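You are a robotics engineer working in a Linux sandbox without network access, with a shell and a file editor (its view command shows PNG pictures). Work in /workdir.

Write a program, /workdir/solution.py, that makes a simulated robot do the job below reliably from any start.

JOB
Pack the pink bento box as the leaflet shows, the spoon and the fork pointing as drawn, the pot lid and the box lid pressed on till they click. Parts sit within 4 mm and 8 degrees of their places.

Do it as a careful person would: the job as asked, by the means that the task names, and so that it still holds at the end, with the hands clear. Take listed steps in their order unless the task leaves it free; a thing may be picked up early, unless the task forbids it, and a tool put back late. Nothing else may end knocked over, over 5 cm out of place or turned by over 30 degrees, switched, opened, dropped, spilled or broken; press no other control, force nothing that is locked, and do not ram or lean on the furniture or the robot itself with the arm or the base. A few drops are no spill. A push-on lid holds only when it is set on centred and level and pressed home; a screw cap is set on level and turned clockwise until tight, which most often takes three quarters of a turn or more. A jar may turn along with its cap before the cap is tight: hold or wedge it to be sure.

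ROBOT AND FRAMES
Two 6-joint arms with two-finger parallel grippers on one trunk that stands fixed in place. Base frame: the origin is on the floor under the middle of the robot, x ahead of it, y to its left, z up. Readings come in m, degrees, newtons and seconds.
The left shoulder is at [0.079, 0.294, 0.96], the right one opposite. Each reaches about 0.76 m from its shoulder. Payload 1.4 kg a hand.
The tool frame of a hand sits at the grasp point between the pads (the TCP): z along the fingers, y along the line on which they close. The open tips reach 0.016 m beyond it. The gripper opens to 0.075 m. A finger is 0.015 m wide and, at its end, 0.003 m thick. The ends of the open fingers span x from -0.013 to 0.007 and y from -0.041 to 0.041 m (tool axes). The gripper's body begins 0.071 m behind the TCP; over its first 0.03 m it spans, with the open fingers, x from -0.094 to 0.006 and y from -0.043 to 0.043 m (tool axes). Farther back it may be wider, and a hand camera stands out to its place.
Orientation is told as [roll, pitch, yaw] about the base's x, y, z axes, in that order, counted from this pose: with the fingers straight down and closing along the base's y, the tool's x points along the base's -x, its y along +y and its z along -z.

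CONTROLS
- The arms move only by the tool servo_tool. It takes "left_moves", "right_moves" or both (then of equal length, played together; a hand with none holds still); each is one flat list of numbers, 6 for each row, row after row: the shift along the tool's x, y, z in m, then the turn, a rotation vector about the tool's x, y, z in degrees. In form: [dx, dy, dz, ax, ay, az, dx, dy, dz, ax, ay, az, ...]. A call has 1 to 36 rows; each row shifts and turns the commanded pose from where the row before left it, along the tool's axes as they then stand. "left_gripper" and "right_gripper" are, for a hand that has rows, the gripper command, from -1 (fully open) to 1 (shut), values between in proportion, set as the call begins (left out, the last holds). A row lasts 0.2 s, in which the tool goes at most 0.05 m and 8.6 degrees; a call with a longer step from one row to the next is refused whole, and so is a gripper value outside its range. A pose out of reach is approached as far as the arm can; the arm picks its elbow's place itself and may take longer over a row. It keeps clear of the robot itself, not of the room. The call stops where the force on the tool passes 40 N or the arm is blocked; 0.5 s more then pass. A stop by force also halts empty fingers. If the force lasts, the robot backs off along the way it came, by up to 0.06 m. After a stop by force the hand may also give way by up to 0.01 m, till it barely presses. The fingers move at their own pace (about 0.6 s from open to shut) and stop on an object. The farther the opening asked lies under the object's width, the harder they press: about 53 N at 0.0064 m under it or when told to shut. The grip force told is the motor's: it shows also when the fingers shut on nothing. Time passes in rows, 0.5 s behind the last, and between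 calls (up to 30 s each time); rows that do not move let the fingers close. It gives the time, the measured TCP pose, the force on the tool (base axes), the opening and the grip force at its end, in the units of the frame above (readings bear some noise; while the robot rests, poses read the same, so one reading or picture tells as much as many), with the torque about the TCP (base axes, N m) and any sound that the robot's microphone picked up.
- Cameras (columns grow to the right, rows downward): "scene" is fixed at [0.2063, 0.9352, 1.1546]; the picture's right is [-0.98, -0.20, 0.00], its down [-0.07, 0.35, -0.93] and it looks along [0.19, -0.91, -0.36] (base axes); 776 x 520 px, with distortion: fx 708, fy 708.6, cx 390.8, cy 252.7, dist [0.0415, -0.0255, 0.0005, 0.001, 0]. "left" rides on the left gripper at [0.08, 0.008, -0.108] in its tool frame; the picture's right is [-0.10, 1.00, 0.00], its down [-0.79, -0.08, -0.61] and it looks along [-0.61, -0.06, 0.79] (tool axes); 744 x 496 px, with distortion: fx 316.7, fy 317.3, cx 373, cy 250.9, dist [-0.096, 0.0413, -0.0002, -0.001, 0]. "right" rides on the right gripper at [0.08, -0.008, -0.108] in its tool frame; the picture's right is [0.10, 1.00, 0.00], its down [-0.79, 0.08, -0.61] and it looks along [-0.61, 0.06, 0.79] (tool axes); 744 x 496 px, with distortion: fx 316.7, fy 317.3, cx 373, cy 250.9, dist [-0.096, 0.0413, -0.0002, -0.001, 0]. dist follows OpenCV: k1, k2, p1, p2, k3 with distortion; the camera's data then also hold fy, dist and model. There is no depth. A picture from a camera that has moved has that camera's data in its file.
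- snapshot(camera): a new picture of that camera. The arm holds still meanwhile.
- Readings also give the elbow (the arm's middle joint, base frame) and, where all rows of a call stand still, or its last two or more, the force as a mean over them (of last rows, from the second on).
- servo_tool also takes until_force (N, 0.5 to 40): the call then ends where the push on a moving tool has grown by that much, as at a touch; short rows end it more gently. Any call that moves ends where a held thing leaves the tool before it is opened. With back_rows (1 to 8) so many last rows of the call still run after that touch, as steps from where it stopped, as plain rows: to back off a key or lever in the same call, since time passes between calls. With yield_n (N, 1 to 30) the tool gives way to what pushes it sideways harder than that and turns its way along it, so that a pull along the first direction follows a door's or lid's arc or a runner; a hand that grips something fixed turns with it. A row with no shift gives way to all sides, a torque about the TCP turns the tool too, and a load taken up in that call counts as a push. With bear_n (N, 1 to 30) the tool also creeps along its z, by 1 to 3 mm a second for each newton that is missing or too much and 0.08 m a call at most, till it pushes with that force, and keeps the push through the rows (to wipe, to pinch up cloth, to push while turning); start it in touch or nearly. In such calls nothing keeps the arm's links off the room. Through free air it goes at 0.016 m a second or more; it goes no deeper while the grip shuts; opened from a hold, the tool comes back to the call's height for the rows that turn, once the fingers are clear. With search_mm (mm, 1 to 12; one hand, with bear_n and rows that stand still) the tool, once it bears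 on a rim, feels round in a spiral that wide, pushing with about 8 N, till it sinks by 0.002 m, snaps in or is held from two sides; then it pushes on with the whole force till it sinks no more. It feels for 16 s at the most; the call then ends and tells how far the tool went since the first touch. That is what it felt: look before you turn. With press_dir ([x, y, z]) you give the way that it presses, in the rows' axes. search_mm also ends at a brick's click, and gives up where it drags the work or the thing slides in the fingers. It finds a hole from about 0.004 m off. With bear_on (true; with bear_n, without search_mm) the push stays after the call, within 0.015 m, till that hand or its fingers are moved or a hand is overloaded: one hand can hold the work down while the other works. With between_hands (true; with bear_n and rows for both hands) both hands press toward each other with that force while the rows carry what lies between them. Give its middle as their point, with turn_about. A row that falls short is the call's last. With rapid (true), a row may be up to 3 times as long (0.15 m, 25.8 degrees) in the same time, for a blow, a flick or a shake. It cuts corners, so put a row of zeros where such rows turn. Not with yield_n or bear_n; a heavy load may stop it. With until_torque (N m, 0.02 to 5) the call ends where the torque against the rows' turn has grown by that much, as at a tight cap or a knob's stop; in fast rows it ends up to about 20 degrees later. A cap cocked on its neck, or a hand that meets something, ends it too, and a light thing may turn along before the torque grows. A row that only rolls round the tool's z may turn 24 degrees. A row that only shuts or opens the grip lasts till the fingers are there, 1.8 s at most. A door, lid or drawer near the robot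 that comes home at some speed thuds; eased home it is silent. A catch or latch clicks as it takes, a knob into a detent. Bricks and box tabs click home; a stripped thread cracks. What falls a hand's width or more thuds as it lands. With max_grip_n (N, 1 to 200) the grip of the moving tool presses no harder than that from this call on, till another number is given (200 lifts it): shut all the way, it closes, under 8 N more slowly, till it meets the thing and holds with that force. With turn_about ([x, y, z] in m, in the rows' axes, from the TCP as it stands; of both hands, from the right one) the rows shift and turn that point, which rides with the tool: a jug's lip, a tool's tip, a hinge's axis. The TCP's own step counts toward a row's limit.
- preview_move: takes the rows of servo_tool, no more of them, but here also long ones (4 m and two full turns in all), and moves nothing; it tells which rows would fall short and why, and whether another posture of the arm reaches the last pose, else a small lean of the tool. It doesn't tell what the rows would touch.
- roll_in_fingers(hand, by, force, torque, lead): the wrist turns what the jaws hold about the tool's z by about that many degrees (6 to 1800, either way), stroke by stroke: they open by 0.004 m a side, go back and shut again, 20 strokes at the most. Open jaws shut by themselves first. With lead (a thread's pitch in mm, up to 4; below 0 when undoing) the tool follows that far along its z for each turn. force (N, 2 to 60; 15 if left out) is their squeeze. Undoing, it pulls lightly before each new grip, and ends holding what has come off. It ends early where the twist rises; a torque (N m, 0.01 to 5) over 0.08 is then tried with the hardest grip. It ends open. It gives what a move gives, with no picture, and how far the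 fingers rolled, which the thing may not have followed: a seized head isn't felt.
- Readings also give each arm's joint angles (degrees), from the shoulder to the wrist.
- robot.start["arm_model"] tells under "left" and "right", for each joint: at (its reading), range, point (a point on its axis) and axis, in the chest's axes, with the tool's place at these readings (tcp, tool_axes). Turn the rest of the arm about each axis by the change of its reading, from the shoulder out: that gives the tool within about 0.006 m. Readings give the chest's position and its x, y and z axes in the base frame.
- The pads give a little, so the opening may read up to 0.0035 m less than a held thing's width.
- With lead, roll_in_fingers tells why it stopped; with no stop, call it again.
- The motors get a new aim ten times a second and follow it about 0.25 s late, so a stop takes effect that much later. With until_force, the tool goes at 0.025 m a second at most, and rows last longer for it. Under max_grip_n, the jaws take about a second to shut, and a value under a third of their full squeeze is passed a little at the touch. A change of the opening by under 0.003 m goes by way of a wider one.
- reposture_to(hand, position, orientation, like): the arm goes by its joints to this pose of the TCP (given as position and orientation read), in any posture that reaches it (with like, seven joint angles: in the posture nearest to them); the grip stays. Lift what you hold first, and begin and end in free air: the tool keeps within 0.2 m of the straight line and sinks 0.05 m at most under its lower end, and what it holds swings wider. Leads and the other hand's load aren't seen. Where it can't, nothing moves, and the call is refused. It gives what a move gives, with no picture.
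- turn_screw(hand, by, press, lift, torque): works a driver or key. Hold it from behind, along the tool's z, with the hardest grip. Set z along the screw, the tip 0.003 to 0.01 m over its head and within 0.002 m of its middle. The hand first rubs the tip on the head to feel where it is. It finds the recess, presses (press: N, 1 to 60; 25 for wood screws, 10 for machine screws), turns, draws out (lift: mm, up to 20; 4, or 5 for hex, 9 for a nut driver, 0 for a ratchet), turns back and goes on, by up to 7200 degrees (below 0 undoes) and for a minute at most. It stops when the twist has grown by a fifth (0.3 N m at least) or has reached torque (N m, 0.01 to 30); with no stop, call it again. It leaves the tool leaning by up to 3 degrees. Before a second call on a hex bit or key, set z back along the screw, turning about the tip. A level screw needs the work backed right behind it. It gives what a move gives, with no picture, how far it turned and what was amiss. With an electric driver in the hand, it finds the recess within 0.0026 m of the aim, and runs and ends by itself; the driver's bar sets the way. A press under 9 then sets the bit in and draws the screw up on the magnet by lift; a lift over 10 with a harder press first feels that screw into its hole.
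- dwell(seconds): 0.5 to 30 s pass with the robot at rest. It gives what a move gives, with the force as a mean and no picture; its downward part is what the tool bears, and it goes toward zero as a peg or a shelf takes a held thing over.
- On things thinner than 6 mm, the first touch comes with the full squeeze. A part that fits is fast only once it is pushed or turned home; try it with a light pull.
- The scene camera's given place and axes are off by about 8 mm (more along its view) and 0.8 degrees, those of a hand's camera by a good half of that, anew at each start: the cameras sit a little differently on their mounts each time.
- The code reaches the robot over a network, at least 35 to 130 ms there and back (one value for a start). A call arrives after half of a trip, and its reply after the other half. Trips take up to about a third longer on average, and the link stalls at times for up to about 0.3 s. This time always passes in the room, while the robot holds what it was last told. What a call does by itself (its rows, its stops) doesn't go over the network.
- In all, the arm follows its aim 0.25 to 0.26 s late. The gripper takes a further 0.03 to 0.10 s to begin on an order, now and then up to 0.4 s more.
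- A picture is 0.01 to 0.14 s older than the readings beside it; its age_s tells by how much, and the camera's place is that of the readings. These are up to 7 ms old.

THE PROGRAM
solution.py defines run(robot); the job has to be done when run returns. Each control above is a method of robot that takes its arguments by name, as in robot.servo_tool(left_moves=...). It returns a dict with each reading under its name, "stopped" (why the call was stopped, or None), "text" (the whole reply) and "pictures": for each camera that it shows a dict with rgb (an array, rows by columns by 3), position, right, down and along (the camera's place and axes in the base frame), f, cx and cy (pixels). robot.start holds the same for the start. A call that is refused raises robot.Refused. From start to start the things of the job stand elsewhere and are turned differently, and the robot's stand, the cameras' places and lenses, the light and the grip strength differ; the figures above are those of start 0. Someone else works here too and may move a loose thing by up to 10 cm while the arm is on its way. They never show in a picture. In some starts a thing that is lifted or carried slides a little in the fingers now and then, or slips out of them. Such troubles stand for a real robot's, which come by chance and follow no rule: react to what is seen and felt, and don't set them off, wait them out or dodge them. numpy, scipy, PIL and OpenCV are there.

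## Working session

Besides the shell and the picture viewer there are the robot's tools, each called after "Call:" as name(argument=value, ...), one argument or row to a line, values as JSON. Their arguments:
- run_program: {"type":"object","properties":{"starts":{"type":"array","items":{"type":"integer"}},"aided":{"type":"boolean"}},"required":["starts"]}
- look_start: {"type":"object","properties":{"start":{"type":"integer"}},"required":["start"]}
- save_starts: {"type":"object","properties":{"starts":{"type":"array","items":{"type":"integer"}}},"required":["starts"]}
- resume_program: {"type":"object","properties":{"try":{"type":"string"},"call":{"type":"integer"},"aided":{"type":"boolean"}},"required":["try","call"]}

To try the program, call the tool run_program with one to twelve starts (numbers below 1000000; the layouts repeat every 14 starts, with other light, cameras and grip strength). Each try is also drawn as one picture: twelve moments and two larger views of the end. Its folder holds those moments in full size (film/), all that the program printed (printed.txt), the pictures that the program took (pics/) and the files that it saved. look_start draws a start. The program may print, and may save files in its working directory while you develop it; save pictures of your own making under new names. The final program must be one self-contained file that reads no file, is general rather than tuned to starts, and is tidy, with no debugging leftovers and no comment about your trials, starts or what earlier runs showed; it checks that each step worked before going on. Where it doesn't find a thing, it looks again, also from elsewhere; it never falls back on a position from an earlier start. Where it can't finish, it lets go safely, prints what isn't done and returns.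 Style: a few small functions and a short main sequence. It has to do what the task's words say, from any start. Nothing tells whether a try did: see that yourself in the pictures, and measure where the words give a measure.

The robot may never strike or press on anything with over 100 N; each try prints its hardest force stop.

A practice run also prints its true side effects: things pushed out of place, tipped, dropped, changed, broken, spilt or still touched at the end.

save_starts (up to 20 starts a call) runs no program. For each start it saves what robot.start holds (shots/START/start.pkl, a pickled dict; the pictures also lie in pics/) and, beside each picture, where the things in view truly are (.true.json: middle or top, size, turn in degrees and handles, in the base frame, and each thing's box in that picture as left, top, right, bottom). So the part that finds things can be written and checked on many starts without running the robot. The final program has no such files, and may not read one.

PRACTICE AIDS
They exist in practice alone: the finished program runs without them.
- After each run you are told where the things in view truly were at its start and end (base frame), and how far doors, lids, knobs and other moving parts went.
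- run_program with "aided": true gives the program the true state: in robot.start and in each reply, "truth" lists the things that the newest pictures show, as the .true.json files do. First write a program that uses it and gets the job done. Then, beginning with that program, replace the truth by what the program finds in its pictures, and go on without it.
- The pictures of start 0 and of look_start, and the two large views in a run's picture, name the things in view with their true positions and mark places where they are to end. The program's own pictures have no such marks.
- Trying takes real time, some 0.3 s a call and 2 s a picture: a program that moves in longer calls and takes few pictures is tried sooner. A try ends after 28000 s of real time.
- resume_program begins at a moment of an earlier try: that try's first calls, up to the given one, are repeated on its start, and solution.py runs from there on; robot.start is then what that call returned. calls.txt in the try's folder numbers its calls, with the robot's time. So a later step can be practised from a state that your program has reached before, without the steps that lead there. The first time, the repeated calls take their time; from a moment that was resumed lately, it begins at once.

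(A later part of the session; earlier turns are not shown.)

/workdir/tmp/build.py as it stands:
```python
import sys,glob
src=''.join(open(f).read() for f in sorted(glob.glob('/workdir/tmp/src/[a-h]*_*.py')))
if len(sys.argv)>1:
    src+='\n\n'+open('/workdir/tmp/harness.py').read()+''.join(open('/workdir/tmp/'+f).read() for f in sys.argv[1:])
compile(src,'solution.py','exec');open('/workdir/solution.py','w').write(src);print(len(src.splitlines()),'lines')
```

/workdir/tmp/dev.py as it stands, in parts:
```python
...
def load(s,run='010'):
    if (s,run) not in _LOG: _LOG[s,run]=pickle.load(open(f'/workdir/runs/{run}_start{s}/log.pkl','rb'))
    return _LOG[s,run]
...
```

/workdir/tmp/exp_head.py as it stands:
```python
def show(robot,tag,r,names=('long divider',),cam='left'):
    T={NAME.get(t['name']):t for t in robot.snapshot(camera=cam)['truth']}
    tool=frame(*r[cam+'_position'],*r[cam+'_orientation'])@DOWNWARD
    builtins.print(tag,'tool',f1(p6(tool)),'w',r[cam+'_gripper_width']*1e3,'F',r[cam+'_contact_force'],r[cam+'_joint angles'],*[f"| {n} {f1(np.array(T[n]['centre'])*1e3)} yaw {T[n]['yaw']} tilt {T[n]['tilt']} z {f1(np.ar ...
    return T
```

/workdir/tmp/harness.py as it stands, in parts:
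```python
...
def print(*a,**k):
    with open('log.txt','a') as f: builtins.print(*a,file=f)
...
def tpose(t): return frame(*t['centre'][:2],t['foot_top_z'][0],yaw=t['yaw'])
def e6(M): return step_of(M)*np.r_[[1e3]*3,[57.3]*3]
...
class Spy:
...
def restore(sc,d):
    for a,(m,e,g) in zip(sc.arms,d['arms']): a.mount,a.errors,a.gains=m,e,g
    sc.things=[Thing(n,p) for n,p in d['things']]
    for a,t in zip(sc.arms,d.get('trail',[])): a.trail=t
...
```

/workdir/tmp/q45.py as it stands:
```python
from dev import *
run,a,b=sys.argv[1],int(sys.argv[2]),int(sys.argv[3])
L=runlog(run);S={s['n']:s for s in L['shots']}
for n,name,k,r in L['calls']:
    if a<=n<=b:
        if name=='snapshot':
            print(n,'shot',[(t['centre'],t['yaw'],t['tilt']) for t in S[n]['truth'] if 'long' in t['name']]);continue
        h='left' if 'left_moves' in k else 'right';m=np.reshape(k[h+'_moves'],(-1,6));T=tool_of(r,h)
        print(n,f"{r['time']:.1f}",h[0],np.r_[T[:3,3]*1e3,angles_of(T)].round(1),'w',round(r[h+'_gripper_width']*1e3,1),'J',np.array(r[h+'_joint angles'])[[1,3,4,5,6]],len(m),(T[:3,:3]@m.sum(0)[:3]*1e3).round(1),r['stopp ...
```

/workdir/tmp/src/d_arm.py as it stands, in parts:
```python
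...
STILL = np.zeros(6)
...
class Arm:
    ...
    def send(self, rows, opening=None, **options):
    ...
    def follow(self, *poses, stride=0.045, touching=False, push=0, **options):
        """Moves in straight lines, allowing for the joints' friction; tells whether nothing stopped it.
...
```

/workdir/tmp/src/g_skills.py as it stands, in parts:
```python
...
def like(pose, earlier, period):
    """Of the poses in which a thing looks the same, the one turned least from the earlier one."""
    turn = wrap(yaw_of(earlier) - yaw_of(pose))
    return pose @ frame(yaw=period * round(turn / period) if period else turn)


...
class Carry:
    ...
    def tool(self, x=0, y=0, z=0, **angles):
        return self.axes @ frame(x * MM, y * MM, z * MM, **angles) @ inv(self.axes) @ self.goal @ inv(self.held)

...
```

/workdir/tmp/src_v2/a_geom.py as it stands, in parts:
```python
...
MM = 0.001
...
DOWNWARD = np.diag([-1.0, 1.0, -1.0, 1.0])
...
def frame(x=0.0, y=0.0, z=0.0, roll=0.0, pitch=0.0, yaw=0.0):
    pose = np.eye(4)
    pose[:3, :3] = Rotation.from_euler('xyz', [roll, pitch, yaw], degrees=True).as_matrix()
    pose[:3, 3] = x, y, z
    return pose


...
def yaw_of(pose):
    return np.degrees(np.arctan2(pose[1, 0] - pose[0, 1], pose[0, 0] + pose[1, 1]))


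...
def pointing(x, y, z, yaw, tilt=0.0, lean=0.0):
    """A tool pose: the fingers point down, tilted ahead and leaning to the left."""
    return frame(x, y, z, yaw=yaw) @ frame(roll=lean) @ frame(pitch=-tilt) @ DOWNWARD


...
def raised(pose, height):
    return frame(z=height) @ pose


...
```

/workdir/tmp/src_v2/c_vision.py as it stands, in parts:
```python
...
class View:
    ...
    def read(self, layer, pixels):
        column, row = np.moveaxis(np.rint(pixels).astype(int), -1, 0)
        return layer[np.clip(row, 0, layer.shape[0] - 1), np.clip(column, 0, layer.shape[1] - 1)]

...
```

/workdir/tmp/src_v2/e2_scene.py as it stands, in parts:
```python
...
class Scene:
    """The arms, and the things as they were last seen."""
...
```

```bash
cd /workdir/tmp; cat harness.py; cat e1.py; export OMP_NUM_THREADS=1 OPENBLAS_NUM_THREADS=1; python q45.py 040_start73 120 136
```

```text
import pickle, time, os, glob, traceback, builtins
def print(*a,**k):
    with open('log.txt','a') as f: builtins.print(*a,file=f)
np.set_printoptions(suppress=True,linewidth=200,precision=1,legacy='1.25')
NAME={'pink bento box':'box','long white divider':'long divider','short teal divider':'short divider','rice roll':'roll','white sauce pot':'pot','yellow fluted cup':'cup','green pot lid':'pot lid','cherry tomato':'tomato','cream cutlery deck':'deck','orange baby fork':'fork','blue baby spoon':'spoon','teal bento lid':'lid','blue tray':'blue tray','yellow tray':'yellow tray','bento box leaflet':'leaflet'}
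def tpose(t): return frame(*t['centre'][:2],t['foot_top_z'][0],yaw=t['yaw'])
def e6(M): return step_of(M)*np.r_[[1e3]*3,[57.3]*3]
def p6(M): return np.r_[M[:3,3]*1e3,angles_of(M)]
def f1(v): return '['+' '.join(f'{x:.1f}' for x in v)+']'
def note(r): return ' '.join([r['stopped'] or '']+[l for l in r['text'].split('\n') if not l.startswith(('time','left','right','chest','stops so far')) and l.strip()]).strip()
class Spy:
    def __init__(s,robot): s.r=robot;s.start=robot.start;s.n=s.last=0;s.calls=[];s.shots=[];s.truth=None;s.scene=None;s.Refused=robot.Refused
    def __getattr__(s,name):
        def call(**k):
            r=getattr(s.r,name)(**k);s.n+=1
            if name!='snapshot':
                s.last=s.n
                if note(r): print(f'   [{s.n}] !!',note(r)[:300])
            s.calls.append((s.n,name,k,{a:b for a,b in r.items() if a!='pictures'}))
            if name=='snapshot':
                s.truth=r.get('truth');p=dict(r['pictures'][k['camera']]);p['rgb']=cv2.imencode('.png',np.asarray(p['rgb'],'u1'))[1]
                s.shots.append(dict(n=s.n,cam=k['camera'],pic=p,truth=s.truth,**dump(s.scene)));s.shots[-1]['read']={a:b for a,b in s.shots[-1]['read'].items()}
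            return r
        return call
def dump(sc): return dict(read={k:v for k,v in sc.arms[0].state.items() if k not in('pictures','truth')},arms=[(a.mount,a.errors,a.gains) for a in sc.arms],trail=[a.trail.copy() for a in sc.arms],things=[(t.name,t.pose.copy()) for t in sc.things])
def restore(sc,d):
    for a,(m,e,g) in zip(sc.arms,d['arms']): a.mount,a.errors,a.gains=m,e,g
    sc.things=[Thing(n,p) for n,p in d['things']]
    for a,t in zip(sc.arms,d.get('trail',[])): a.trail=t
def finish(spy): pickle.dump(dict(calls=spy.calls,shots=spy.shots,end=dump(spy.scene)),open('log.pkl','wb'))
def compare(sc,T):
    out=[]
    for th in sc.things:
        c=[t for t in T if NAME.get(t['name'])==th.name]
        if not c: out.append(f'{th.name} ?');continue
        t=min(c,key=lambda t:norm(th.pose[:2,3]-t['centre'][:2]));e=e6(inv(tpose(t))@th.pose)
        if norm(e[:2])>6 or abs(wrap(e[5],360 if th.name=='box' else th.kind.period or 1))>5: out.append(f"{th.name} {norm(e[:2]):.0f}"+(f"/{wrap(e[5],360 if th.name=='box' else th.kind.period):.0f}" if th.kind.period else ''))
    print('STOCK',len(sc.things),', '.join(out))
def tr(name,near=None):
    c=[t for t in SPY.truth or [] if NAME.get(t['name'])==name]
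    if not c: return None
    return min(c,key=lambda t:norm(np.array(t['centre'][:2])-(near[:2,3] if near is not None else 0)))
def rel(name,near,place):
    t,b=tr(name,near),tr('box')
    if not t or not b: return '?'
    M=inv(tpose(b))@tpose(t);return f"{f1((M-place)[:3,3]*1e3)} yaw {wrap(yaw_of(M)-yaw_of(place),KINDS[name].period or 1e-9):.1f} tilt {t['tilt']}"
def terr(th):
    t=tr(th.name,th.pose)
    if not t: return '?'
    return f"{f1(e6(inv(like(tpose(t),th.pose,th.kind.period))@th.pose))} tilt {t['tilt']}"
def cp(tag,**extra):
    d=dump(SPY.scene);d['extra']=extra;d['n']=SPY.last;pickle.dump(d,open(f'cp_{SPY.last}.pkl','wb'));print(f'== {tag} call {SPY.last} t={d["read"]["time"]:.0f} cpu={time.process_time():.0f}')
def begin(robot):
    global SPY
    cv2.setNumThreads(1)
    SPY=Spy(robot);sc=SPY.scene=Scene(SPY)
    if robot.start['time']>0:
        for f in sorted(glob.glob('/workdir/runs/*/cp_*.pkl'),reverse=True)[:3000]:
            d=pickle.load(open(f,'rb'))
            if abs(d['read']['time']-robot.start['time'])<3 and all(norm(np.array(d['read'][k])-robot.start[k])<.002 for k in('left_position','right_position')):
                restore(sc,d);SPY.n=SPY.last=d['n'];print('resumed',f,d['read']['time'],robot.start['time']);return sc,d['extra']
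        raise SystemExit('no checkpoint')
    return sc,None
_refit,_fit,_plan,_pick=refit,fit,plan,pick
LASTFITS=[]
def fit(view,edges,guess,*a):
    f=_fit(view,edges,guess,*a);LASTFITS.append((guess,f));return f
def refit(scene,view,thing,covariance,guess=None,reach=12):
    f=_refit(scene,view,thing,covariance,guess,reach);g=thing.pose if guess is None else guess
    if not QUIET or thing.name=='box': print(f"   [{SPY.n}] fit {thing.name} {f.score:.2f}/{f.seen:.2f} moved {f1(e6(inv(g)@f.pose))} true {terr(Thing(thing.name,f.pose))}")
    SPY.shots[-1].setdefault('fits',[]).append((thing.name,g,tuple(f),dump(scene)['things'])+((thing,) if QUIET else ()));return f
def plan(scene,thing,goal,purpose):
    m,stop=_plan(scene,thing,goal,purpose);g=goal if stop is None else stop
    if m.cost<np.inf:
        a=m.pick.arm;A,B=thing.pose@m.pick.turn@m.pick.grasp,g@m.place.turn@m.place.grasp
        print(f"  plan {thing.name} {a.name} {m.pick.cost:.1f} {p6(A).round()} b{a.posture(A).bend:.0f} -> {m.place.cost:.1f} {p6(B).round()} b{a.posture(B).bend:.0f}",'STOP' if stop is not None else '')
    return m,stop
def pick(scene,thing,way):
    h=_pick(scene,thing,way);print(f"   [{SPY.n}] gripped w {way.arm.opening*1e3:.1f} slid {f1(e6(h@way.grasp))}");return h
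def sc_(c,tag): a=c.arm;print(f"   [{SPY.n}] {tag} off {f1(c.offset)} F {f1(a.reading('contact_force'))} w {a.opening*1e3:.1f}")
_go,_look,_release=Carry.go,Carry.look,Carry.release
def go(c,touching=False,push=0,**o): r=_go(c,touching,push,**o);sc_(c,'go'+'T'*touching+(f' P{push}' if push else '')+' '+' '.join(f'{k[0] if k!="yaw" else k}{v:.1f}' for k,v in o.items()));return r
def look(c,*a,**k):
    h=c.held;LASTFITS.clear()
    try: return _look(c,*a,**k)
    finally:
        (g,f),(_,s),(_,s2)=LASTFITS[:1]*3 if 'divider' in c.thing.name else LASTFITS[:3]
        SPY.shots[-1].setdefault('fits',[]).insert(0,(c.thing.name,c.thing.pose,(c.thing.pose,f.score,f.seen,None),dump(c.scene)['things']));SPY.shots[-1]['carry']=dict(name=c.thing.name,guess=g,held0=h,held=c.held,gripped=c.gripped,place=c.place.copy(),box=c.box and c.box.pose,offset=c.offset)
        sc_(c,f'look {f.score:.2f},{s.score:.2f},{s2.score:.2f}/{f.seen:.2f} {f1(e6(c.held@inv(h)))}{" SLID" if c.held is c.gripped and c.held is not h else ""} true '+(rel(c.thing.name,c.thing.pose,c.place) if c.box else terr(c.thing)))
def release(c):
    if c.box and c.thing.name in WATCH: c.arm.shoot();sc_(c,'before release true '+rel(c.thing.name,c.goal,c.place))
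    _release(c)
WATCH=['roll','pot','cup','tomato']
Carry.go,Carry.look,Carry.release=go,look,release
_inspect,_shift=inspect,shift
def inspect(sc,arm,packed):
    global QUIET
    QUIET=True;m=_inspect(sc,arm,packed);QUIET=False;F={id(x[4]):x for x in SPY.shots[-1].get('fits',[])};SPY.shots[-1]['packed']=[(sc.things.index(t),p) for t,p in packed.items()]
    out=[]
    for t,p in packed.items():
        if id(t) in F and (t is list(packed)[-1] or t.name in LOOSE and F[id(t)][2][2]>.4):
            out.append(f"{t.name} {F[id(t)][2][1]:.2f}/{F[id(t)][2][2]:.2f} {f1(m[t]*1e3) if t in m else '-'}={rel(t.name,sc.box.pose@p,p).split(' yaw')[0]}")
    SPY.shots[-1]['fits']=[x[:4] for x in SPY.shots[-1].get('fits',[])]
    print(f'   [{SPY.n}] INSPECT {arm.name[0]}','; '.join(out));return m
def shift(sc,th,miss): print('  SHIFT',th.name,f1(miss*1e3));_shift(sc,th,miss)
QUIET=False
def run(robot):
    sc,ex=begin(robot)
    try:
        if ex is None:
            survey(sc);compare(sc,[t for s in SPY.shots for t in s['truth'] or []]);ex=dict(i=-1,packed=[]);cp('surveyed',**ex)
        if ex['i']<0: station_box(sc)
        packed=sc.packed={sc.things[k]:place_of(STEPS[j]) for j,k in enumerate(ex['packed'])}
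        for t in packed: t.rest_in(sc.box)
        for i in range(max(ex['i'],0),LAST+1):
            cp(f'step {i} {STEPS[i].name if i<14 else ""}',i=i,packed=[sc.things.index(t) for t in packed])
            if i==LAST: break
            pack(sc,STEPS[i]);th=list(packed)[-1];print('  END',th.name,rel(th.name,th.pose,place_of(STEPS[i])))
            if i==9: print('  ALL',' '.join(rel(t.name,sc.box.pose@p,p).split(' yaw')[0] for t,p in packed.items()))
    except Exception: print('FAIL',traceback.format_exc()[-700:])
    finally:
        for a in sc.arms: a.park()
        finish(SPY)
def run(robot):
    r=robot.dwell(seconds=.5)
    for cam in('left','right'): T=show(robot,'now',r,('long divider','short divider','box'),cam)
    T=show(robot,'now',r,())
    for n in('long divider','short divider'):
        if n in T and 'box' in T: builtins.print(n,f1(apply(inv(tpose(T['box'])),np.array([T[n]['centre']]))[0]*1e3),{k:v for k,v in T[n].items() if k not in('name','centre')})
120 217.4 r [ 251.9 -328.   994.4    0.3    7.6    0.7] w 74.4 J [-14.2 112.8  74.   88.3  -8. ] 13 [-160.5 -217.8  132.7] 
121 222.2 l [577.6 234.1 849.4 -57.5  46.8   3.4] w 49.3 J [ 40.6  87.   20.8  53.2 -49. ] 21 [ 244.  -256.2  -23.2] 
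122 shot [([0.669, 0.192, 0.763], -99.0, 0)]
123 225.2 l [667.2 219.6 833.7 -57.6  47.5   3.3] w 49.3 J [ 65.2  45.4  36.5  53.4 -47.2] 11 [ 90.9 -15.4 -13.4] 
124 shot [([0.669, 0.192, 0.763], -99.0, 0)]
125 226.5 l [671.1 216.7 802.8 -58.1  46.6   3. ] w 49.3 J [ 70.2  42.1  35.9  53.8 -47.7] 3 [  8.4  -3.3 -27.2] 
126 227.5 l [673.2 215.6 789.1 -57.8  46.4   3.1] w 49.3 J [ 72.   41.7  34.3  54.2 -47.3] 2 [ -2.6  -0.6 -18.4] 
127 228.4 l [673.8 216.1 779.  -57.8  46.9   3.8] w 49.3 J [ 71.9  44.5  30.8  54.2 -47.4] 2 [ -0.3   1.5 -12.5] 
128 shot [([0.669, 0.192, 0.763], -99.0, 0)]
129 229.6 l [673.5 216.7 776.3 -57.7  46.6   3.5] w 49.3 J [ 72.6  43.7  31.4  54.3 -47.4] 2 [ 0.8  1.4 -0.5] 
130 230.6 l [673.  215.8 774.6 -57.9  46.6   3.5] w 49.3 J [ 72.7  43.8  31.2  54.3 -47.5] 2 [-0.4 -1.7 -2.6] 
131 232.9 l [672.7 215.8 771.1 -58.2  46.5   3.4] w 0.1 J [ 73.1  43.7  31.1  54.2 -47.8] 2 [0. 0. 0.] 
132 234.3 l [672.6 215.9 771.  -58.1  46.5   3.5] w 49.3 J [ 73.1  43.8  31.1  54.2 -47.8] 2 [0. 0. 0.] 
133 235.6 l [673.  214.9 830.  -58.2  46.4   3.5] w 49.3 J [ 69.5  37.3  41.2  54.2 -47.8] 4 [ 4.5 -0.8 79.2] 
134 239.8 l [511.4 214.6 883.9  -9.3   1.9   1.5] w 74.9 J [58.4 39.2 80.6 91.6  1.8] 18 [-103.2  -75.5   76. ] 
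135 shot [([0.716, 0.191, 0.75], -77.0, 90)]
136 248.6 l [597.9 205.5 846.4 -48.9  49.1   3.7] w 43.0 J [ 41.5  89.    8.9  59.4 -35.6] 20 [ 71.4 -36.9  -8.7] 
```

```bash
cd /workdir/tmp; cat src/a_geom.py src/b2_arm.py; cat dev.py
```

```text
"""Packs the bento box as the leaflet shows.

Poses are 4x4 matrices and lengths are metres. A thing's frame lies in the middle of its
underside. Things are found by fitting their outlines to pictures of the hand cameras.
"""
from collections import namedtuple
from contextlib import suppress
from functools import cache, reduce
from itertools import islice, product

import cv2
import numpy as np
from numpy.linalg import inv, norm
from scipy.optimize import least_squares
from scipy.spatial import ConvexHull
from scipy.spatial.transform import Rotation

MM = 0.001
TABLE = 0.745
WORK_AREA = (0.17, 0.95, 0.7)  # nearest and farthest x, widest y
UP = np.array([0.0, 0.0, 1.0])
DOWNWARD = np.diag([-1.0, 1.0, -1.0, 1.0])


# ---------------------------------------------------------------- geometry

def frame(x=0.0, y=0.0, z=0.0, roll=0.0, pitch=0.0, yaw=0.0):
    pose = np.eye(4)
    pose[:3, :3] = Rotation.from_euler('xyz', [roll, pitch, yaw], degrees=True).as_matrix()
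    pose[:3, 3] = x, y, z
    return pose


def motion(step):
    """The pose for a shift and a rotation vector."""
    pose = np.eye(4)
    pose[:3, :3] = cv2.Rodrigues(np.array(step[3:], float))[0]
    pose[:3, 3] = step[:3]
    return pose


def step_of(pose):
    return np.r_[pose[:3, 3], cv2.Rodrigues(pose[:3, :3])[0].ravel()]


def apply(pose, points):
    return np.asarray(points) @ pose[:3, :3].T + pose[:3, 3]


def unit(vectors):
    return vectors / (norm(vectors, axis=-1, keepdims=True) + 1e-12)


def cross(a, b):
    return a[..., [1, 2, 0]] * b[..., [2, 0, 1]] - a[..., [2, 0, 1]] * b[..., [1, 2, 0]]


def wrap(degrees, period=360):
    return (degrees + period / 2) % period - period / 2


def yaw_of(pose):
    return np.degrees(np.arctan2(pose[1, 0] - pose[0, 1], pose[0, 0] + pose[1, 1]))


def levelled(pose):
    return frame(*pose[:3, 3], yaw=yaw_of(pose))


def pointing(x, y, z, yaw, tilt=0.0, lean=0.0):
    """A tool pose: the fingers point down, tilted ahead and leaning to the left."""
    return frame(x, y, z, yaw=yaw) @ frame(roll=lean) @ frame(pitch=-tilt) @ DOWNWARD


def angles_of(tool):
    """Yaw, tilt and lean of a tool pose."""
    yaw, lean, pitch = Rotation.from_matrix((tool @ DOWNWARD)[:3, :3]).as_euler('ZXY', degrees=True)
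    return np.array([yaw, -pitch, lean])


def raised(pose, height):
    return frame(z=height) @ pose


def ring(length, width, radius, z, x=0.0, y=0.0, steps=10):
    """A level rounded rectangle, anticlockwise; given in mm."""
    angle = np.radians(np.arange(4)[:, None] * 90 + np.linspace(0, 90, steps if radius else 1))
    corner = np.array([[1, 1], [-1, 1], [-1, -1], [1, -1]]) * [length / 2 - radius, width / 2 - radius]
    xy = corner[:, None] + radius * np.stack([np.cos(angle), np.sin(angle)], -1) + [x, y]
    return np.c_[xy.reshape(-1, 2), np.full(angle.size, z)] * MM


def disc(diameter, z):
    return ring(diameter, diameter, diameter / 2, z)


def solid(corners):
    """The 22 planes, repeated as needed, that bound a convex body with few faces."""
    return np.resize(np.unique(ConvexHull(corners).equations.round(6), axis=0), (22, 4))


def block(length, width, radius, low, high, x=0.0, y=0.0):
    return solid(np.vstack([ring(length, width, radius, z, x, y, steps=5) for z in (low, high)]))


def walls(length, width, radius, thickness, height):
    rings = [ring(length - 2 * cut, width - 2 * cut, radius - cut, z, steps=3) for cut in (0, thickness) for z in (0, height)]
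    return [solid(np.vstack([r[[i - 1, i]] for r in rings])) for i in range(12) if norm(rings[0][i] - rings[0][i - 1]) > MM]


def gap(solids, points):
    """About how far each point lies outside the nearest of the solids."""
    planes, ends = solids.swapaxes(0, 1).astype('f4'), np.vstack([points.T, np.ones(len(points))]).astype('f4')
    return reduce(np.maximum, (plane @ ends for plane in planes)).min(0)


def blocked(solids, eye, points):
    """Whether a solid stands between the eye and each point."""
    start = solids @ np.r_[eye, 1]
    end = np.tensordot(np.c_[points + 4 * MM * unit(eye - points), np.ones(len(points))], solids, (1, 2))
    through = start / (start - end + 1e-12)
    enter = np.where(start > 0, np.where(end > 0, 9, through), 0).max(2)
    leave = np.where((start <= 0) & (end > 0), through, 1).min(2)
    return (enter < leave).any(1)


# ---------------------------------------------------------------- the arms' build

SHOULDER_AHEAD, UPPER_ARM, FOREARM, WRIST_LINK = 0.02, 0.264, 0.2523, 0.0742
WRIST_IN_TOOL = np.array([-0.044, 0.0, -0.1665])
# of the turn outward, the upper arm's rise, the elbow's bend, and the wrist's three joints
JOINT_RANGES = np.array([[-68, 120], [-26, 175], [16, 158], [-72, 99.5], [-85, 85], [-113, 113]])
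STAND_FRONT, STAND_TOP = 0.17, 0.88  # the robot keeps its hands off its stand
HAND_CORNERS = np.array([(x, y * side, z) for x, y, z in ((102, 22, -125), (7, 60, -58), (-90, 50, -58)) for side in (1, -1)]) * MM
OPEN = 0.075
# Slices through one finger in tool axes and mm: z, x from and to, thickness at these two
FINGER = [(16, -5.4, 6.8, 2.5, 2.8), (-11, -29, 7, 5, 7.4), (-35, -50, 7.2, 12, 17.2), (-48, -88, 7.3, 16, 22.5),
          (-58, -88, 7.4, 27, 27)]
PALM = [((-95, 7), (-45, 45), (-100, -58)), ((-100, -15), (-32, 32), (-200, -100))]
CAMERA_BODY = frame(0.088, 0, -0.118, pitch=-37.6), ((-13, 13), (-22, 22), (-13, 13))
Posture = namedtuple('Posture', 'slack bend points axes')


def posture(base, tool):
    """At a tool pose: the degrees left to a limit, the elbow's bend, and the joints' points and axes."""
    wrist = apply(tool, WRIST_IN_TOOL)
    out = unit((wrist - base) * [1, 1, 0])
    side = np.array([-out[1], out[0], 0])
    swing = tool[:3, 2] @ side
    link = unit(tool[:3, 2] - swing * side)
    shoulder, knuckle = base + SHOULDER_AHEAD * out, wrist - WRIST_LINK * link
    span = knuckle - shoulder
    cosine = (span @ span - UPPER_ARM ** 2 - FOREARM ** 2) / (2 * UPPER_ARM * FOREARM)
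    bend = np.arccos(np.clip(cosine, -1, 1))
    rise = np.arctan2(span[2], span @ out) + np.arctan2(FOREARM * np.sin(bend), UPPER_ARM + FOREARM * np.cos(bend))
    elbow = shoulder + UPPER_ARM * (np.cos(rise) * out + np.sin(rise) * UP)
    hinge = cross(link, side)
    angles = np.degrees([np.arctan2(out[1] * np.sign(base[1]), out[0]), rise, bend, rise - bend - np.arctan2(link[2], link @ out),
                         np.arcsin(swing), np.arctan2(hinge @ tool[:3, 1], -hinge @ tool[:3, 0])])
    x, _, z = apply(tool, HAND_CORNERS).T
    slack = min(*(angles - JOINT_RANGES[:, 0]), *(JOINT_RANGES[:, 1] - angles), np.maximum(x - STAND_FRONT, z - STAND_TOP).min() / MM)
    return Posture(slack, angles[2], np.array([base, shoulder, elbow, knuckle, wrist, wrist]),
                   np.array([UP, side, side, side, hinge, tool[:3, 2]]))


def hand_parts(opening):
    """The eight corners of each convex part of a hand, in tool axes."""
    slices = [np.array([(back, 0, z), (back, thin, z), (front, 0, z), (front, thick, z)]) * MM + [0, opening / 2, 0]
              for z, back, front, thin, thick in FINGER]
    fingers = [np.vstack(pair) * [1, side, 1] for pair in zip(slices, slices[1:]) for side in (1, -1)]
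    return fingers + [apply(pose, np.array(list(product(*spans)))[[0, 2, 4, 6, 1, 3, 5, 7]] * MM)
                      for pose, spans in [*product([np.eye(4)], PALM), CAMERA_BODY]]


@cache
def hand_points(opening, shut):
    """Points along the edges of a hand's parts, and where its fingertips pass as they shut that far."""
    ends = [(0, 4), (1, 5), (2, 6), (3, 7), (0, 2), (1, 3), (4, 6), (5, 7)]
    edges = [np.linspace(part[a], part[b], 14 if i < 4 and a % 2 and a + 4 == b else 5)
             for i, part in enumerate(hand_parts(opening)) for a, b in ends]
    edges += [np.linspace(part[a], part[a + 1], 12) for part in hand_parts(opening)[-3:] for a in (2, 4, 6)]
    return np.vstack(edges + [np.linspace(tip[a], tip[a + 4], 5) for width in np.arange(shut + 3 * MM, opening, 4 * MM)
                              for tip in hand_parts(width)[:2] for a in (0, 2)])
import sys,pickle,glob,time
sys.path.insert(0,'/workdir/tmp')
for f in sorted(glob.glob('/workdir/tmp/src/[a-h]*_*.py')): exec(compile(open(f).read(),f,'exec'))
cv2.setNumThreads(1)
np.set_printoptions(suppress=True,linewidth=180,precision=2,legacy='1.25')
def tool_of(read,h): return frame(*read[h+'_position'],*read[h+'_orientation'])@DOWNWARD
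def crop(v,pose,edges,size=300,label='',others=(),pad=1.15):
    u=v.project(apply(pose,np.vstack([e.corners for e in edges]))).clip([0,0],[744,496]);c=(u.min(0)+u.max(0))/2;w=max((u.max(0)-u.min(0)).max()*pad+16,50);sc=size/w
    im=cv2.warpAffine(np.clip(v.rgb,0,255).astype('u1'),np.array([[sc,0,size/2-c[0]*sc],[0,sc,size/2-c[1]*sc]]),(size,size),flags=cv2.INTER_CUBIC)
    for e in edges:
        P=edge_marks(v,pose,e,2,others)[0]
        for u in (v.project(apply(pose,P))-c)*sc+size/2: cv2.circle(im,(int(u[0]*8),int(u[1]*8)),6,(0,255,0) if e.colour not in('green','teal') else (255,0,255),-1,cv2.LINE_AA,3)
    im=np.ascontiguousarray(im[::-1,::-1]);cv2.putText(im,label,(3,14),0,.45,(0,0,0),3);cv2.putText(im,label,(3,14),0,.45,(255,255,255),1);return im
def sheet(ims,cols,f='/workdir/tmp/m0.png'):
    ims=list(ims)+[np.zeros_like(ims[0])]*(-len(ims)%cols)
    cv2.imwrite(f,np.vstack([np.hstack(ims[i:i+cols]) for i in range(0,len(ims),cols)])[...,::-1])
def tpose(t): return frame(*t['centre'][:2],t['foot_top_z'][0],yaw=t['yaw'])
def e6(M): return step_of(M)*np.r_[[1e3]*3,[57.3]*3]
def hsv(c): return cv2.cvtColor(np.array(c,'f4').reshape(1,-1,3)/255,cv2.COLOR_RGB2HSV)[0]
_LOG={}
def load(s,run='010'):
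    if (s,run) not in _LOG: _LOG[s,run]=pickle.load(open(f'/workdir/runs/{run}_start{s}/log.pkl','rb'))
    return _LOG[s,run]
def mkarms():
    A=[Arm(None,h,{}) for h in('left','right')];A[0].other,A[1].other=A[1],A[0];return A
def mkshot(A,l): 
    if l['pic']['rgb'].ndim<3: l['pic']['rgb']=cv2.imdecode(l['pic']['rgb'],1)
    return Shot([a for a in A if a.name==l['cam']][0],l['pic'],{a:(tool_of(l['read'],a.name),l['read'][a.name+'_gripper_width']) for a in A})
NAME={'pink bento box':'box','long white divider':'long divider','short teal divider':'short divider','rice roll':'roll','white sauce pot':'pot','yellow fluted cup':'cup','green pot lid':'pot lid','cherry tomato':'tomato','cream cutlery deck':'deck','orange baby fork':'fork','blue baby spoon':'spoon','teal bento lid':'lid','blue tray':'blue tray','yellow tray':'yellow tray','bento box leaflet':'leaflet'}
def calarms(s):
    A=mkarms()
    for a,(m,e,g) in zip(A,pickle.load(open(f'/workdir/tmp/arms{s}.pkl','rb'))): a.mount,a.errors,a.gains=m,e,g
    return A
def rectify(v,M,xs,ys,sc=5):
    U,V=np.meshgrid(np.arange(*xs,1/sc),np.arange(ys[1],ys[0],-1/sc));uv=v.project(apply(M,np.stack([U,V,0*U],-1)*MM)).astype('f4')
    im=cv2.remap(np.clip(v.rgb,0,255).astype('u1'),uv,None,cv2.INTER_CUBIC)
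    for x in range(xs[0]//10*10,xs[1],10):
        for y in range(ys[0]//10*10,ys[1],10): cv2.circle(im,(int((x-xs[0])*sc),int((ys[1]-y)*sc)),1 if x and y else 2,(255,0,0),-1)
    return im
class R0: start={}
def truth_scene(s):
    import json
    sc=Scene(R0);T={}
    for f in glob.glob(f'/workdir/shots/{s}/pics/*.true.json')+glob.glob(f'/workdir/shots/{s}/*.true.json'):
        d=json.load(open(f))
        for t in (d if isinstance(d,list) else d.get('things',d)): T[NAME[t['name']],tuple(t['centre'])]=t
    sc.things=[Thing(k[0],tpose(t)) for k,t in sorted(T.items())]
    sh=sc.named('short divider')[0].pose
    if not sc.named('blue tray'): sc.things.append(Thing('blue tray',frame(sh[0,3]-.115,sh[1,3]+.068,TABLE,yaw=90)))
    if not sc.named('yellow tray'): sc.things.append(Thing('yellow tray',frame(sh[0,3]-.115,sh[1,3]-.462,TABLE,yaw=90)))
    return sc
def runlog(run):
    if run not in _LOG: _LOG[run]=pickle.load(open(glob.glob(f'/workdir/runs/{run}*/log.pkl')[0],'rb'))
    return _LOG[run]
def replay(run,n):
    l=[s for s in runlog(run)['shots'] if s['n']==n][0];sc=Scene(R0)
    for a,(m,e,g) in zip(sc.arms,l['arms']): a.mount,a.errors,a.gains=m,e,g
    sc.arms[0].state.update(l['read']);sc.things=[Thing(n,p) for n,p in l['things']];shot=mkshot(sc.arms,l)
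    return sc,shot.arm,shot.arm.view(shot),l
def overlay(v,items,scale=1):
    im=cv2.resize(np.clip(v.rgb,0,255).astype('u1'),None,fx=scale,fy=scale,interpolation=cv2.INTER_CUBIC)
    for pose,edges,others in items:
        for e in edges:
            for u in (v.project(apply(pose,edge_marks(v,pose,e,2,others)[0]))+.5)*scale-.5: cv2.circle(im,(int(u[0]*8),int(u[1]*8)),5,(0,255,0) if e.colour not in('green','teal') else (255,0,255),-1,cv2.LINE_AA,3)
    return np.ascontiguousarray(im[::-1,::-1])
def showfits(run,ns,cols=2,scale=1,box=None):
    ims=[]
    for n in ns:
        sc,a,v,l=replay(run,n);items=[]
        for name,g,f,things in l.get('fits',[])[:2]:
            oth=[np.concatenate([FAR_AWAY]+[Thing(m,p).solids() for m,p in things if not(m==name and norm(p[:3,3]-g[:3,3])<.02)])];items.append((f[0],KINDS[name].edges,oth))
        im=overlay(v,items,scale)
        if box: im=np.ascontiguousarray(im[int(box[1]*scale):int(box[3]*scale),int(box[0]*scale):int(box[2]*scale)])
        cv2.putText(im,f"{n} "+' '.join(f'{x[0]} {x[2][1]:.2f}' for x in l.get('fits',[])[:2]),(5,20),0,.6,(255,255,255),2);ims.append(im)
    sheet(ims,cols)
COL={'box':(240,130,160),'lid':(60,180,160),'deck':(230,220,170),'blue tray':(60,110,220),'yellow tray':(230,200,40),'leaflet':(255,255,255),'roll':(20,20,20),'pot':(250,250,250),'cup':(255,230,0),'pot lid':(40,160,40),'tomato':(230,20,20),'fork':(255,130,0),'spoon':(40,170,255),'long divider':(255,255,255),'short divider':(0,150,130)}
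def topdown(sc,extra=(),label='',k=380):
    im=np.full((int(.85*k),int(1.3*k),3),130,'u1');px=lambda P:np.c_[(.65-P[:,1])*k,(.95-P[:,0])*k]
    for x in np.arange(.2,.9,.1): cv2.line(im,*px(np.array([[x,-.7],[x,.7]])).astype(int).tolist(),(115,115,115))
    for t in sorted(sc.things,key=lambda t:-t.kind.size[0]):
        cv2.fillConvexPoly(im,cv2.convexHull((px(t.corners())*16).astype('i4')),COL[t.name],cv2.LINE_AA,4)
    for n,p in extra: cv2.polylines(im,[cv2.convexHull((px(Thing(n,p).corners())*16).astype('i4'))],True,(255,0,0),1,cv2.LINE_AA,4)
    cv2.putText(im,label,(4,16),0,.6,(0,0,0),2);return im
def show(items,cols=3,scale=1,box=None,k=2):
    ims=[]
    for run,n in items:
        sc,a,v,l=replay(run,n);its=[]
        for name,g,f,things,*_ in l.get('fits',[])[:k]:
            oth=[np.concatenate([FAR_AWAY]+[Thing(m,p).solids() for m,p in things if not(m==name and norm(p[:3,3]-g[:3,3])<.02)])];its.append((f[0],KINDS[name].edges,oth))
        im=overlay(v,its,scale)
        if box: im=np.ascontiguousarray(im[int(box[1]*scale):int(box[3]*scale),int(box[0]*scale):int(box[2]*scale)])
        cv2.putText(im,f"{run[-2:]}:{n} "+' '.join(f'{x[0]} {x[2][1]:.2f}' for x in l.get('fits',[])[:k]),(5,20),0,.6,(255,255,255),2);ims.append(im)
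    sheet(ims,cols)
def calls(run,a,b):
    for n,name,k,r in runlog(run)['calls']:
        if a<=n<=b and name!='snapshot':
            h='left' if 'left_moves' in k else 'right';print(n,h[0],np.array(r[h+'_position'])*1e3,r[h+'_orientation'],r[h+'_contact_force'],'w',r[h+'_gripper_width']*1e3,r[h+'_gripper_force'],k.get(h+'_gripper',''),len(k[h+'_moves'])//6,r['stopped'] or '')
```

```bash
cd /workdir/tmp; cat > e50.py <<'E'
def run(robot):
    r=robot.dwell(seconds=.5);show(robot,'now',r)
    for w in (40,32,26,20,14,8,0):
        r=robot.servo_tool(left_moves=[0]*12,left_gripper=1-2*w/75,max_grip_n=40);show(robot,f'w{w}',r)
E
python build.py exp_head.py e50.py
```

```text
1659 lines
```

Call:
resume_program(
  try="040_start73",
  call=130,
  aided=true,
)

```text
start 73: the program ran to its end; ended at 242 s after 16 calls; force stops 0; side effects: bento long is still touched; picture: runs/041_start73/film.png
truly, at the start (base frame, m): pink bento box middle [0.501, -0.09, 0.774], turned 147.0 degrees; long white divider middle [0.669, 0.192, 0.763], turned -99.0 degrees; short teal divider middle [0.586, 0.117, 0.767], turned -90.0 degrees; rice roll middle [0.506, 0.292, 0.763], turned -135.0 degrees; rice roll middle [0.568, 0.394, 0.759], turned 82.0 degrees; rice roll middle [0.506, 0.161, 0.763], turned 174.0 degrees; rice roll middle [0.322, 0.362, 0.759], turned 5.0 degrees; yellow fluted cup middle [0.534, 0.088, 0.76], turned -55.0 degrees; cherry tomato middle [0.341, -0.141, 0.757], turned 115.0 degrees; white sauce pot middle [0.495, 0.371, 0.755], turned -154.0 degrees; cream cutlery deck middle [0.398, -0.317, 0.757], turned -90.0 degrees; blue baby spoon middle [0.398, -0.443, 0.755], turned -180.0 degrees; orange baby fork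 middle [0.634, -0.481, 0.751], turned -159.0 degrees; green pot lid middle [0.405, 0.364, 0.753], turned -154.0 degrees; teal bento lid middle [0.544, -0.317, 0.762], turned -90.0 degrees; blue tray middle [0.471, 0.185, 0.752], turned -90.0 degrees
truly, at the end (base frame, m): pink bento box middle [0.413, -0.055, 0.774], turned -180.0 degrees; long white divider middle [0.693, 0.192, 0.763], turned -59.0 degrees; short teal divider middle [0.586, 0.117, 0.767], turned -90.0 degrees; rice roll middle [0.506, 0.292, 0.763], turned -135.0 degrees; rice roll middle [0.568, 0.394, 0.759], turned 82.0 degrees; rice roll middle [0.506, 0.161, 0.763], turned 174.0 degrees; rice roll middle [0.322, 0.362, 0.759], turned 5.0 degrees; yellow fluted cup middle [0.534, 0.088, 0.76], turned -55.0 degrees; cherry tomato middle [0.417, 0.249, 0.761], turned -144.0 degrees; white sauce pot middle [0.495, 0.371, 0.755], turned -154.0 degrees; cream cutlery deck middle [0.398, -0.317, 0.757], turned -90.0 degrees; blue baby spoon middle [0.398, -0.443, 0.755], turned -180.0 degrees; orange baby fork middle [0.634, -0.481, 0.751], turned -159.0 degrees; green pot lid middle [0.405, 0.364, 0.753], turned -154.0 degrees; teal bento lid middle [0.544, -0.317, 0.762], turned -90.0 degrees; blue tray middle [0.471, 0.185, 0.752], turned -90.0 degrees
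now tool [673.1 216.2 774.3 -58.0 46.5 3.4] w 49.7 F [-1.9, -0.1, 0.5] [1.2, 72.7, 0.0, 43.8, 31.2, 54.3, -47.5] | long divider [669.0 192.0 763.0] yaw -99.0 tilt 0 z [745.0 781.0]
w40 tool [672.9 216.3 774.1 -58.0 46.5 3.5] w 39.4 F [-0.9, -0.3, -0.4] [1.2, 72.7, 0.0, 43.9, 31.2, 54.3, -47.6] | long divider [669.0 192.0 763.0] yaw -99.0 tilt 0 z [745.0 781.0]
w32 tool [672.3 216.3 771.2 -57.9 46.5 3.4] w 32.7 F [-2.0, 0.2, 0.5] [1.2, 72.9, 0.0, 44.1, 30.9, 54.3, -47.6] | long divider [669.0 192.0 763.0] yaw -99.0 tilt 0 z [745.0 781.0]
w26 tool [672.2 216.0 770.9 -58.1 46.4 3.5] w 26.4 F [-1.1, 0.4, -0.8] [1.3, 72.8, 0.0, 44.2, 30.8, 54.3, -47.7] | long divider [667.0 191.0 763.0] yaw -98.0 tilt 6 z [745.0 782.0]
w20 tool [672.6 216.0 771.2 -58.1 46.5 3.7] w 20.400000000000002 F [-1.7, -0.7, 1.0] [1.3, 72.8, 0.0, 44.3, 30.6, 54.3, -47.7] | long divider [676.0 189.0 763.0] yaw -83.0 tilt 20 z [744.0 782.0]
w14 tool [672.3 216.0 770.7 -58.1 46.4 3.4] w 14.7 F [-1.3, -0.5, -0.4] [1.3, 73.1, 0.0, 43.6, 31.3, 54.3, -47.7] | long divider [678.0 189.0 763.0] yaw -83.0 tilt 15 z [744.0 782.0]
w8 tool [676.1 216.4 772.9 -58.0 47.0 4.3] w 7.4 F [0.3, 0.0, 0.1] [1.2, 73.0, 0.0, 43.9, 30.1, 54.3, -47.8] | long divider [692.0 191.0 763.0] yaw -59.0 tilt 12 z [744.0 782.0]
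w0 tool [676.0 216.3 772.9 -58.0 47.0 4.3] w 2.1 F [0.3, -0.3, 0.8] [1.2, 72.9, 0.0, 44.0, 30.0, 54.3, -47.8] | long divider [693.0 192.0 763.0] yaw -59.0 tilt 8 z [744.0 782.0]
```

```bash
cd /workdir/tmp; cat > e51.tmpl <<'E'
DEEP,DX,DY,STEPS_=%s
def run(robot):
    r=robot.dwell(seconds=.5);tool=frame(*r['left_position'],*r['left_orientation'])@DOWNWARD
    d=np.array([DX,DY,-DEEP])*MM@tool[:3,:3]
    if norm(d): r=robot.servo_tool(left_moves=list(np.r_[d/2,0,0,0])*2+[0]*12)
    show(robot,'now',r)
    for w in STEPS_:
        r=robot.servo_tool(left_moves=[0]*12,left_gripper=1-2*w/75,max_grip_n=40);show(robot,f'w{w}',r)
E
python - <<'E'
open('e51.py','w').write(open('e51.tmpl').read()%'0,0,0,(0,)')
E
python build.py exp_head.py e51.py
```

```text
1663 lines
```

Call:
resume_program(
  try="040_start73",
  call=130,
  aided=true,
)

```text
start 73: the program ran to its end; ended at 235 s after 4 calls; force stops 0; side effects: bento long is still touched; picture: runs/042_start73/film.png
truly, at the start (base frame, m): pink bento box middle [0.501, -0.09, 0.774], turned 147.0 degrees; long white divider middle [0.669, 0.192, 0.763], turned -99.0 degrees; short teal divider middle [0.586, 0.117, 0.767], turned -90.0 degrees; rice roll middle [0.506, 0.292, 0.763], turned -135.0 degrees; rice roll middle [0.568, 0.394, 0.759], turned 82.0 degrees; rice roll middle [0.506, 0.161, 0.763], turned 174.0 degrees; rice roll middle [0.322, 0.362, 0.759], turned 5.0 degrees; yellow fluted cup middle [0.534, 0.088, 0.76], turned -55.0 degrees; cherry tomato middle [0.341, -0.141, 0.757], turned 115.0 degrees; white sauce pot middle [0.495, 0.371, 0.755], turned -154.0 degrees; cream cutlery deck middle [0.398, -0.317, 0.757], turned -90.0 degrees; blue baby spoon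 middle [0.398, -0.443, 0.755], turned -180.0 degrees; orange baby fork middle [0.634, -0.481, 0.751], turned -159.0 degrees; green pot lid middle [0.405, 0.364, 0.753], turned -154.0 degrees; teal bento lid middle [0.544, -0.317, 0.762], turned -90.0 degrees; blue tray middle [0.471, 0.185, 0.752], turned -90.0 degrees
truly, at the end (base frame, m): pink bento box middle [0.413, -0.055, 0.774], turned -180.0 degrees; long white divider middle [0.689, 0.194, 0.763], turned -59.0 degrees; short teal divider middle [0.586, 0.117, 0.767], turned -90.0 degrees; rice roll middle [0.506, 0.292, 0.763], turned -135.0 degrees; rice roll middle [0.568, 0.394, 0.759], turned 82.0 degrees; rice roll middle [0.506, 0.161, 0.763], turned 174.0 degrees; rice roll middle [0.322, 0.362, 0.759], turned 5.0 degrees; yellow fluted cup middle [0.534, 0.088, 0.76], turned -55.0 degrees; cherry tomato middle [0.417, 0.249, 0.761], turned -144.0 degrees; white sauce pot middle [0.495, 0.371, 0.755], turned -154.0 degrees; cream cutlery deck middle [0.398, -0.317, 0.757], turned -90.0 degrees; blue baby spoon middle [0.398, -0.443, 0.755], turned -180.0 degrees; orange baby fork middle [0.634, -0.481, 0.751], turned -159.0 degrees; green pot lid middle [0.405, 0.364, 0.753], turned -154.0 degrees; teal bento lid middle [0.544, -0.317, 0.762], turned -90.0 degrees; blue tray middle [0.471, 0.185, 0.752], turned -90.0 degrees
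now tool [673.1 216.2 774.3 -58.0 46.5 3.4] w 49.7 F [-1.9, -0.1, 0.5] [1.2, 72.7, 0.0, 43.8, 31.2, 54.3, -47.5] | long divider [669.0 192.0 763.0] yaw -99.0 tilt 0 z [745.0 781.0]
w0 tool [674.7 215.8 773.0 -58.0 46.7 3.8] w 2.1 F [-3.0, -0.2, -0.3] [1.2, 73.1, 0.0, 43.5, 30.8, 54.2, -47.7] | long divider [689.0 194.0 763.0] yaw -59.0 tilt 7 z [744.0 782.0]
```

```bash
cd /workdir/tmp; python - <<'E'
open('e51.py','w').write(open('e51.tmpl').read()%'13,0,0,(0,)')
E
python build.py exp_head.py e51.py
```

```text
1663 lines
```

Call:
resume_program(
  try="040_start73",
  call=130,
  aided=true,
)

```text
start 73: the program ran to its end; ended at 236 s after 5 calls; force stops 0; side effects: bento long is still touched; picture: runs/043_start73/film.png
truly, at the start (base frame, m): pink bento box middle [0.501, -0.09, 0.774], turned 147.0 degrees; long white divider middle [0.669, 0.192, 0.763], turned -99.0 degrees; short teal divider middle [0.586, 0.117, 0.767], turned -90.0 degrees; rice roll middle [0.506, 0.292, 0.763], turned -135.0 degrees; rice roll middle [0.568, 0.394, 0.759], turned 82.0 degrees; rice roll middle [0.506, 0.161, 0.763], turned 174.0 degrees; rice roll middle [0.322, 0.362, 0.759], turned 5.0 degrees; yellow fluted cup middle [0.534, 0.088, 0.76], turned -55.0 degrees; cherry tomato middle [0.341, -0.141, 0.757], turned 115.0 degrees; white sauce pot middle [0.495, 0.371, 0.755], turned -154.0 degrees; cream cutlery deck middle [0.398, -0.317, 0.757], turned -90.0 degrees; blue baby spoon middle [0.398, -0.443, 0.755], turned -180.0 degrees; orange baby fork middle [0.634, -0.481, 0.751], turned -159.0 degrees; green pot lid middle [0.405, 0.364, 0.753], turned -154.0 degrees; teal bento lid middle [0.544, -0.317, 0.762], turned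 -90.0 degrees; blue tray middle [0.471, 0.185, 0.752], turned -90.0 degrees
truly, at the end (base frame, m): pink bento box middle [0.413, -0.055, 0.774], turned -180.0 degrees; long white divider middle [0.689, 0.189, 0.764], turned -59.0 degrees; short teal divider middle [0.586, 0.117, 0.767], turned -90.0 degrees; rice roll middle [0.506, 0.292, 0.763], turned -135.0 degrees; rice roll middle [0.568, 0.394, 0.759], turned 82.0 degrees; rice roll middle [0.506, 0.161, 0.763], turned 174.0 degrees; rice roll middle [0.322, 0.362, 0.759], turned 5.0 degrees; yellow fluted cup middle [0.534, 0.088, 0.76], turned -55.0 degrees; cherry tomato middle [0.417, 0.249, 0.761], turned -144.0 degrees; white sauce pot middle [0.495, 0.371, 0.755], turned -154.0 degrees; cream cutlery deck middle [0.398, -0.317, 0.757], turned -90.0 degrees; blue baby spoon middle [0.398, -0.443, 0.755], turned -180.0 degrees; orange baby fork middle [0.634, -0.481, 0.751], turned -159.0 degrees; green pot lid middle [0.405, 0.364, 0.753], turned -154.0 degrees; teal bento lid middle [0.544, -0.317, 0.762], turned -90.0 degrees; blue tray middle [0.471, 0.185, 0.752], turned -90.0 degrees
now tool [673.5 216.3 762.3 -57.9 46.6 3.6] w 49.7 F [0.0, 0.3, 0.5] [1.2, 74.0, 0.0, 44.0, 29.6, 54.3, -47.6] | long divider [669.0 192.0 763.0] yaw -99.0 tilt 0 z [745.0 781.0]
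w0 tool [674.0 216.1 759.5 -58.0 46.7 3.6] w 2.2 F [-1.3, -0.2, 1.5] [1.2, 74.5, 0.0, 43.8, 29.3, 54.2, -47.6] | long divider [689.0 189.0 764.0] yaw -59.0 tilt 7 z [744.0 783.0]
```

```bash
cd /workdir/tmp; cat > e52.tmpl <<'E'
SX,SZ,TW,TRIALS=%s
def run(robot):
    global SPY
    SPY=Spy(robot);sc=SPY.scene=Scene(SPY);L=pickle.load(open('/workdir/runs/040_start73/log.pkl','rb'))
    d=[s for s in L['shots'] if s['n']==128][0];restore(sc,d);arm=sc.arms[0];arm.state.update(robot.dwell(seconds=.5))
    def truth():
        T=[t for t in robot.snapshot(camera='left')['truth'] if 'long' in t['name']];return T[0] if T else None
    t=truth();E=np.array([-4,-5,-2.4])*MM
    out=[];yaw0=t['yaw']
    arm.send([STILL]*2,0,max_grip_n=40)
    if arm.opening<1*MM: builtins.print('first failed');return
    for i,(along,across,up) in enumerate(TRIALS):
        arm.send([STILL]*2,25*MM);arm.follow(raised(arm.pose,.04));t=truth()
        if not t or t['tilt']>3: builtins.print('fell at release',t and t['tilt']);break
        pose=frame(*E)@tpose(t);pose=like(pose,frame(yaw=-40),180)
        tw=TW if yaw_of(pose)<-38 else -TW;sg=np.sign(tw);tilt=45
        h=SZ+4*np.cos(np.radians(tilt))+6.8*np.sin(np.radians(tilt))
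        tool=pose@frame((SX+along)*MM,across*sg*MM,(h+up)*MM,yaw=tw)@pointing(0,0,0,0,tilt,0)@frame(z=-.012)
        arm.follow(raised(tool,.04),opening=(25+.6*TW)*MM)
        for z in (20,8,3,0): arm.follow(raised(tool,z*MM),touching=z<5)
        e=e6(inv(pose)@arm.pose@inv(tool)@pose);t1=truth()
        arm.send([STILL]*2,0,max_grip_n=40);t2=truth()
        builtins.print(i,(along,across,up),'tw',tw,'pre',t1['tilt'],'w',round(arm.opening*1e3,1),t2 and (t2['centre'][:2],t2['yaw'],t2['tilt']))
        if not t2 or t2['tilt']>30: break
E
python - <<'E'
T=[(0,0,0),(0,3,0),(0,-3,0),(-4,0,2),(4,0,2),(-4,3,2),(-4,-3,2),(0,6,0),(0,-6,0),(4,5,2),(4,-5,2),(-4,6,3),(-4,-6,3),(0,0,4)]
open('e52.py','w').write(open('e52.tmpl').read()%f'-27,22,40,{T}')
open('e53.py','w').write(open('e52.tmpl').read()%f'-20,10,40,{T}')
E
python build.py exp_head.py e52.py
```

```text
1679 lines
```

Call:
resume_program(
  try="040_start73",
  call=130,
  aided=true,
)

```text
start 73: the program ran to its end; ended at 238 s after 7 calls; force stops 0; side effects: none; picture: runs/044_start73/film.png
truly, at the start (base frame, m): pink bento box middle [0.501, -0.09, 0.774], turned 147.0 degrees; long white divider middle [0.669, 0.192, 0.763], turned -99.0 degrees; short teal divider middle [0.586, 0.117, 0.767], turned -90.0 degrees; rice roll middle [0.506, 0.292, 0.763], turned -135.0 degrees; rice roll middle [0.568, 0.394, 0.759], turned 82.0 degrees; rice roll middle [0.506, 0.161, 0.763], turned 174.0 degrees; rice roll middle [0.322, 0.362, 0.759], turned 5.0 degrees; yellow fluted cup middle [0.534, 0.088, 0.76], turned -55.0 degrees; cherry tomato middle [0.341, -0.141, 0.757], turned 115.0 degrees; white sauce pot middle [0.495, 0.371, 0.755], turned -154.0 degrees; cream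 cutlery deck middle [0.398, -0.317, 0.757], turned -90.0 degrees; blue baby spoon middle [0.398, -0.443, 0.755], turned -180.0 degrees; orange baby fork middle [0.634, -0.481, 0.751], turned -159.0 degrees; green pot lid middle [0.405, 0.364, 0.753], turned -154.0 degrees; teal bento lid middle [0.544, -0.317, 0.762], turned -90.0 degrees; blue tray middle [0.471, 0.185, 0.752], turned -90.0 degrees
truly, at the end (base frame, m): pink bento box middle [0.413, -0.055, 0.774], turned -180.0 degrees; long white divider middle [0.679, 0.188, 0.75], turned -61.0 degrees; short teal divider middle [0.586, 0.117, 0.767], turned -90.0 degrees; rice roll middle [0.506, 0.292, 0.763], turned -135.0 degrees; rice roll middle [0.568, 0.394, 0.759], turned 82.0 degrees; rice roll middle [0.506, 0.161, 0.763], turned 174.0 degrees; rice roll middle [0.322, 0.362, 0.759], turned 5.0 degrees; yellow fluted cup middle [0.534, 0.088, 0.76], turned -55.0 degrees; cherry tomato middle [0.417, 0.249, 0.761], turned -144.0 degrees; white sauce pot middle [0.495, 0.371, 0.755], turned -154.0 degrees; cream cutlery deck middle [0.398, -0.317, 0.757], turned -90.0 degrees; blue baby spoon middle [0.398, -0.443, 0.755], turned -180.0 degrees; orange baby fork middle [0.634, -0.481, 0.751], turned -159.0 degrees; green pot lid middle [0.405, 0.364, 0.753], turned -154.0 degrees; teal bento lid middle [0.544, -0.317, 0.762], turned -90.0 degrees; blue tray middle [0.471, 0.185, 0.752], turned -90.0 degrees
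fell at release 90
```

```bash
cd /workdir/tmp; python build.py exp_head.py e53.py
```

```text
1679 lines
```

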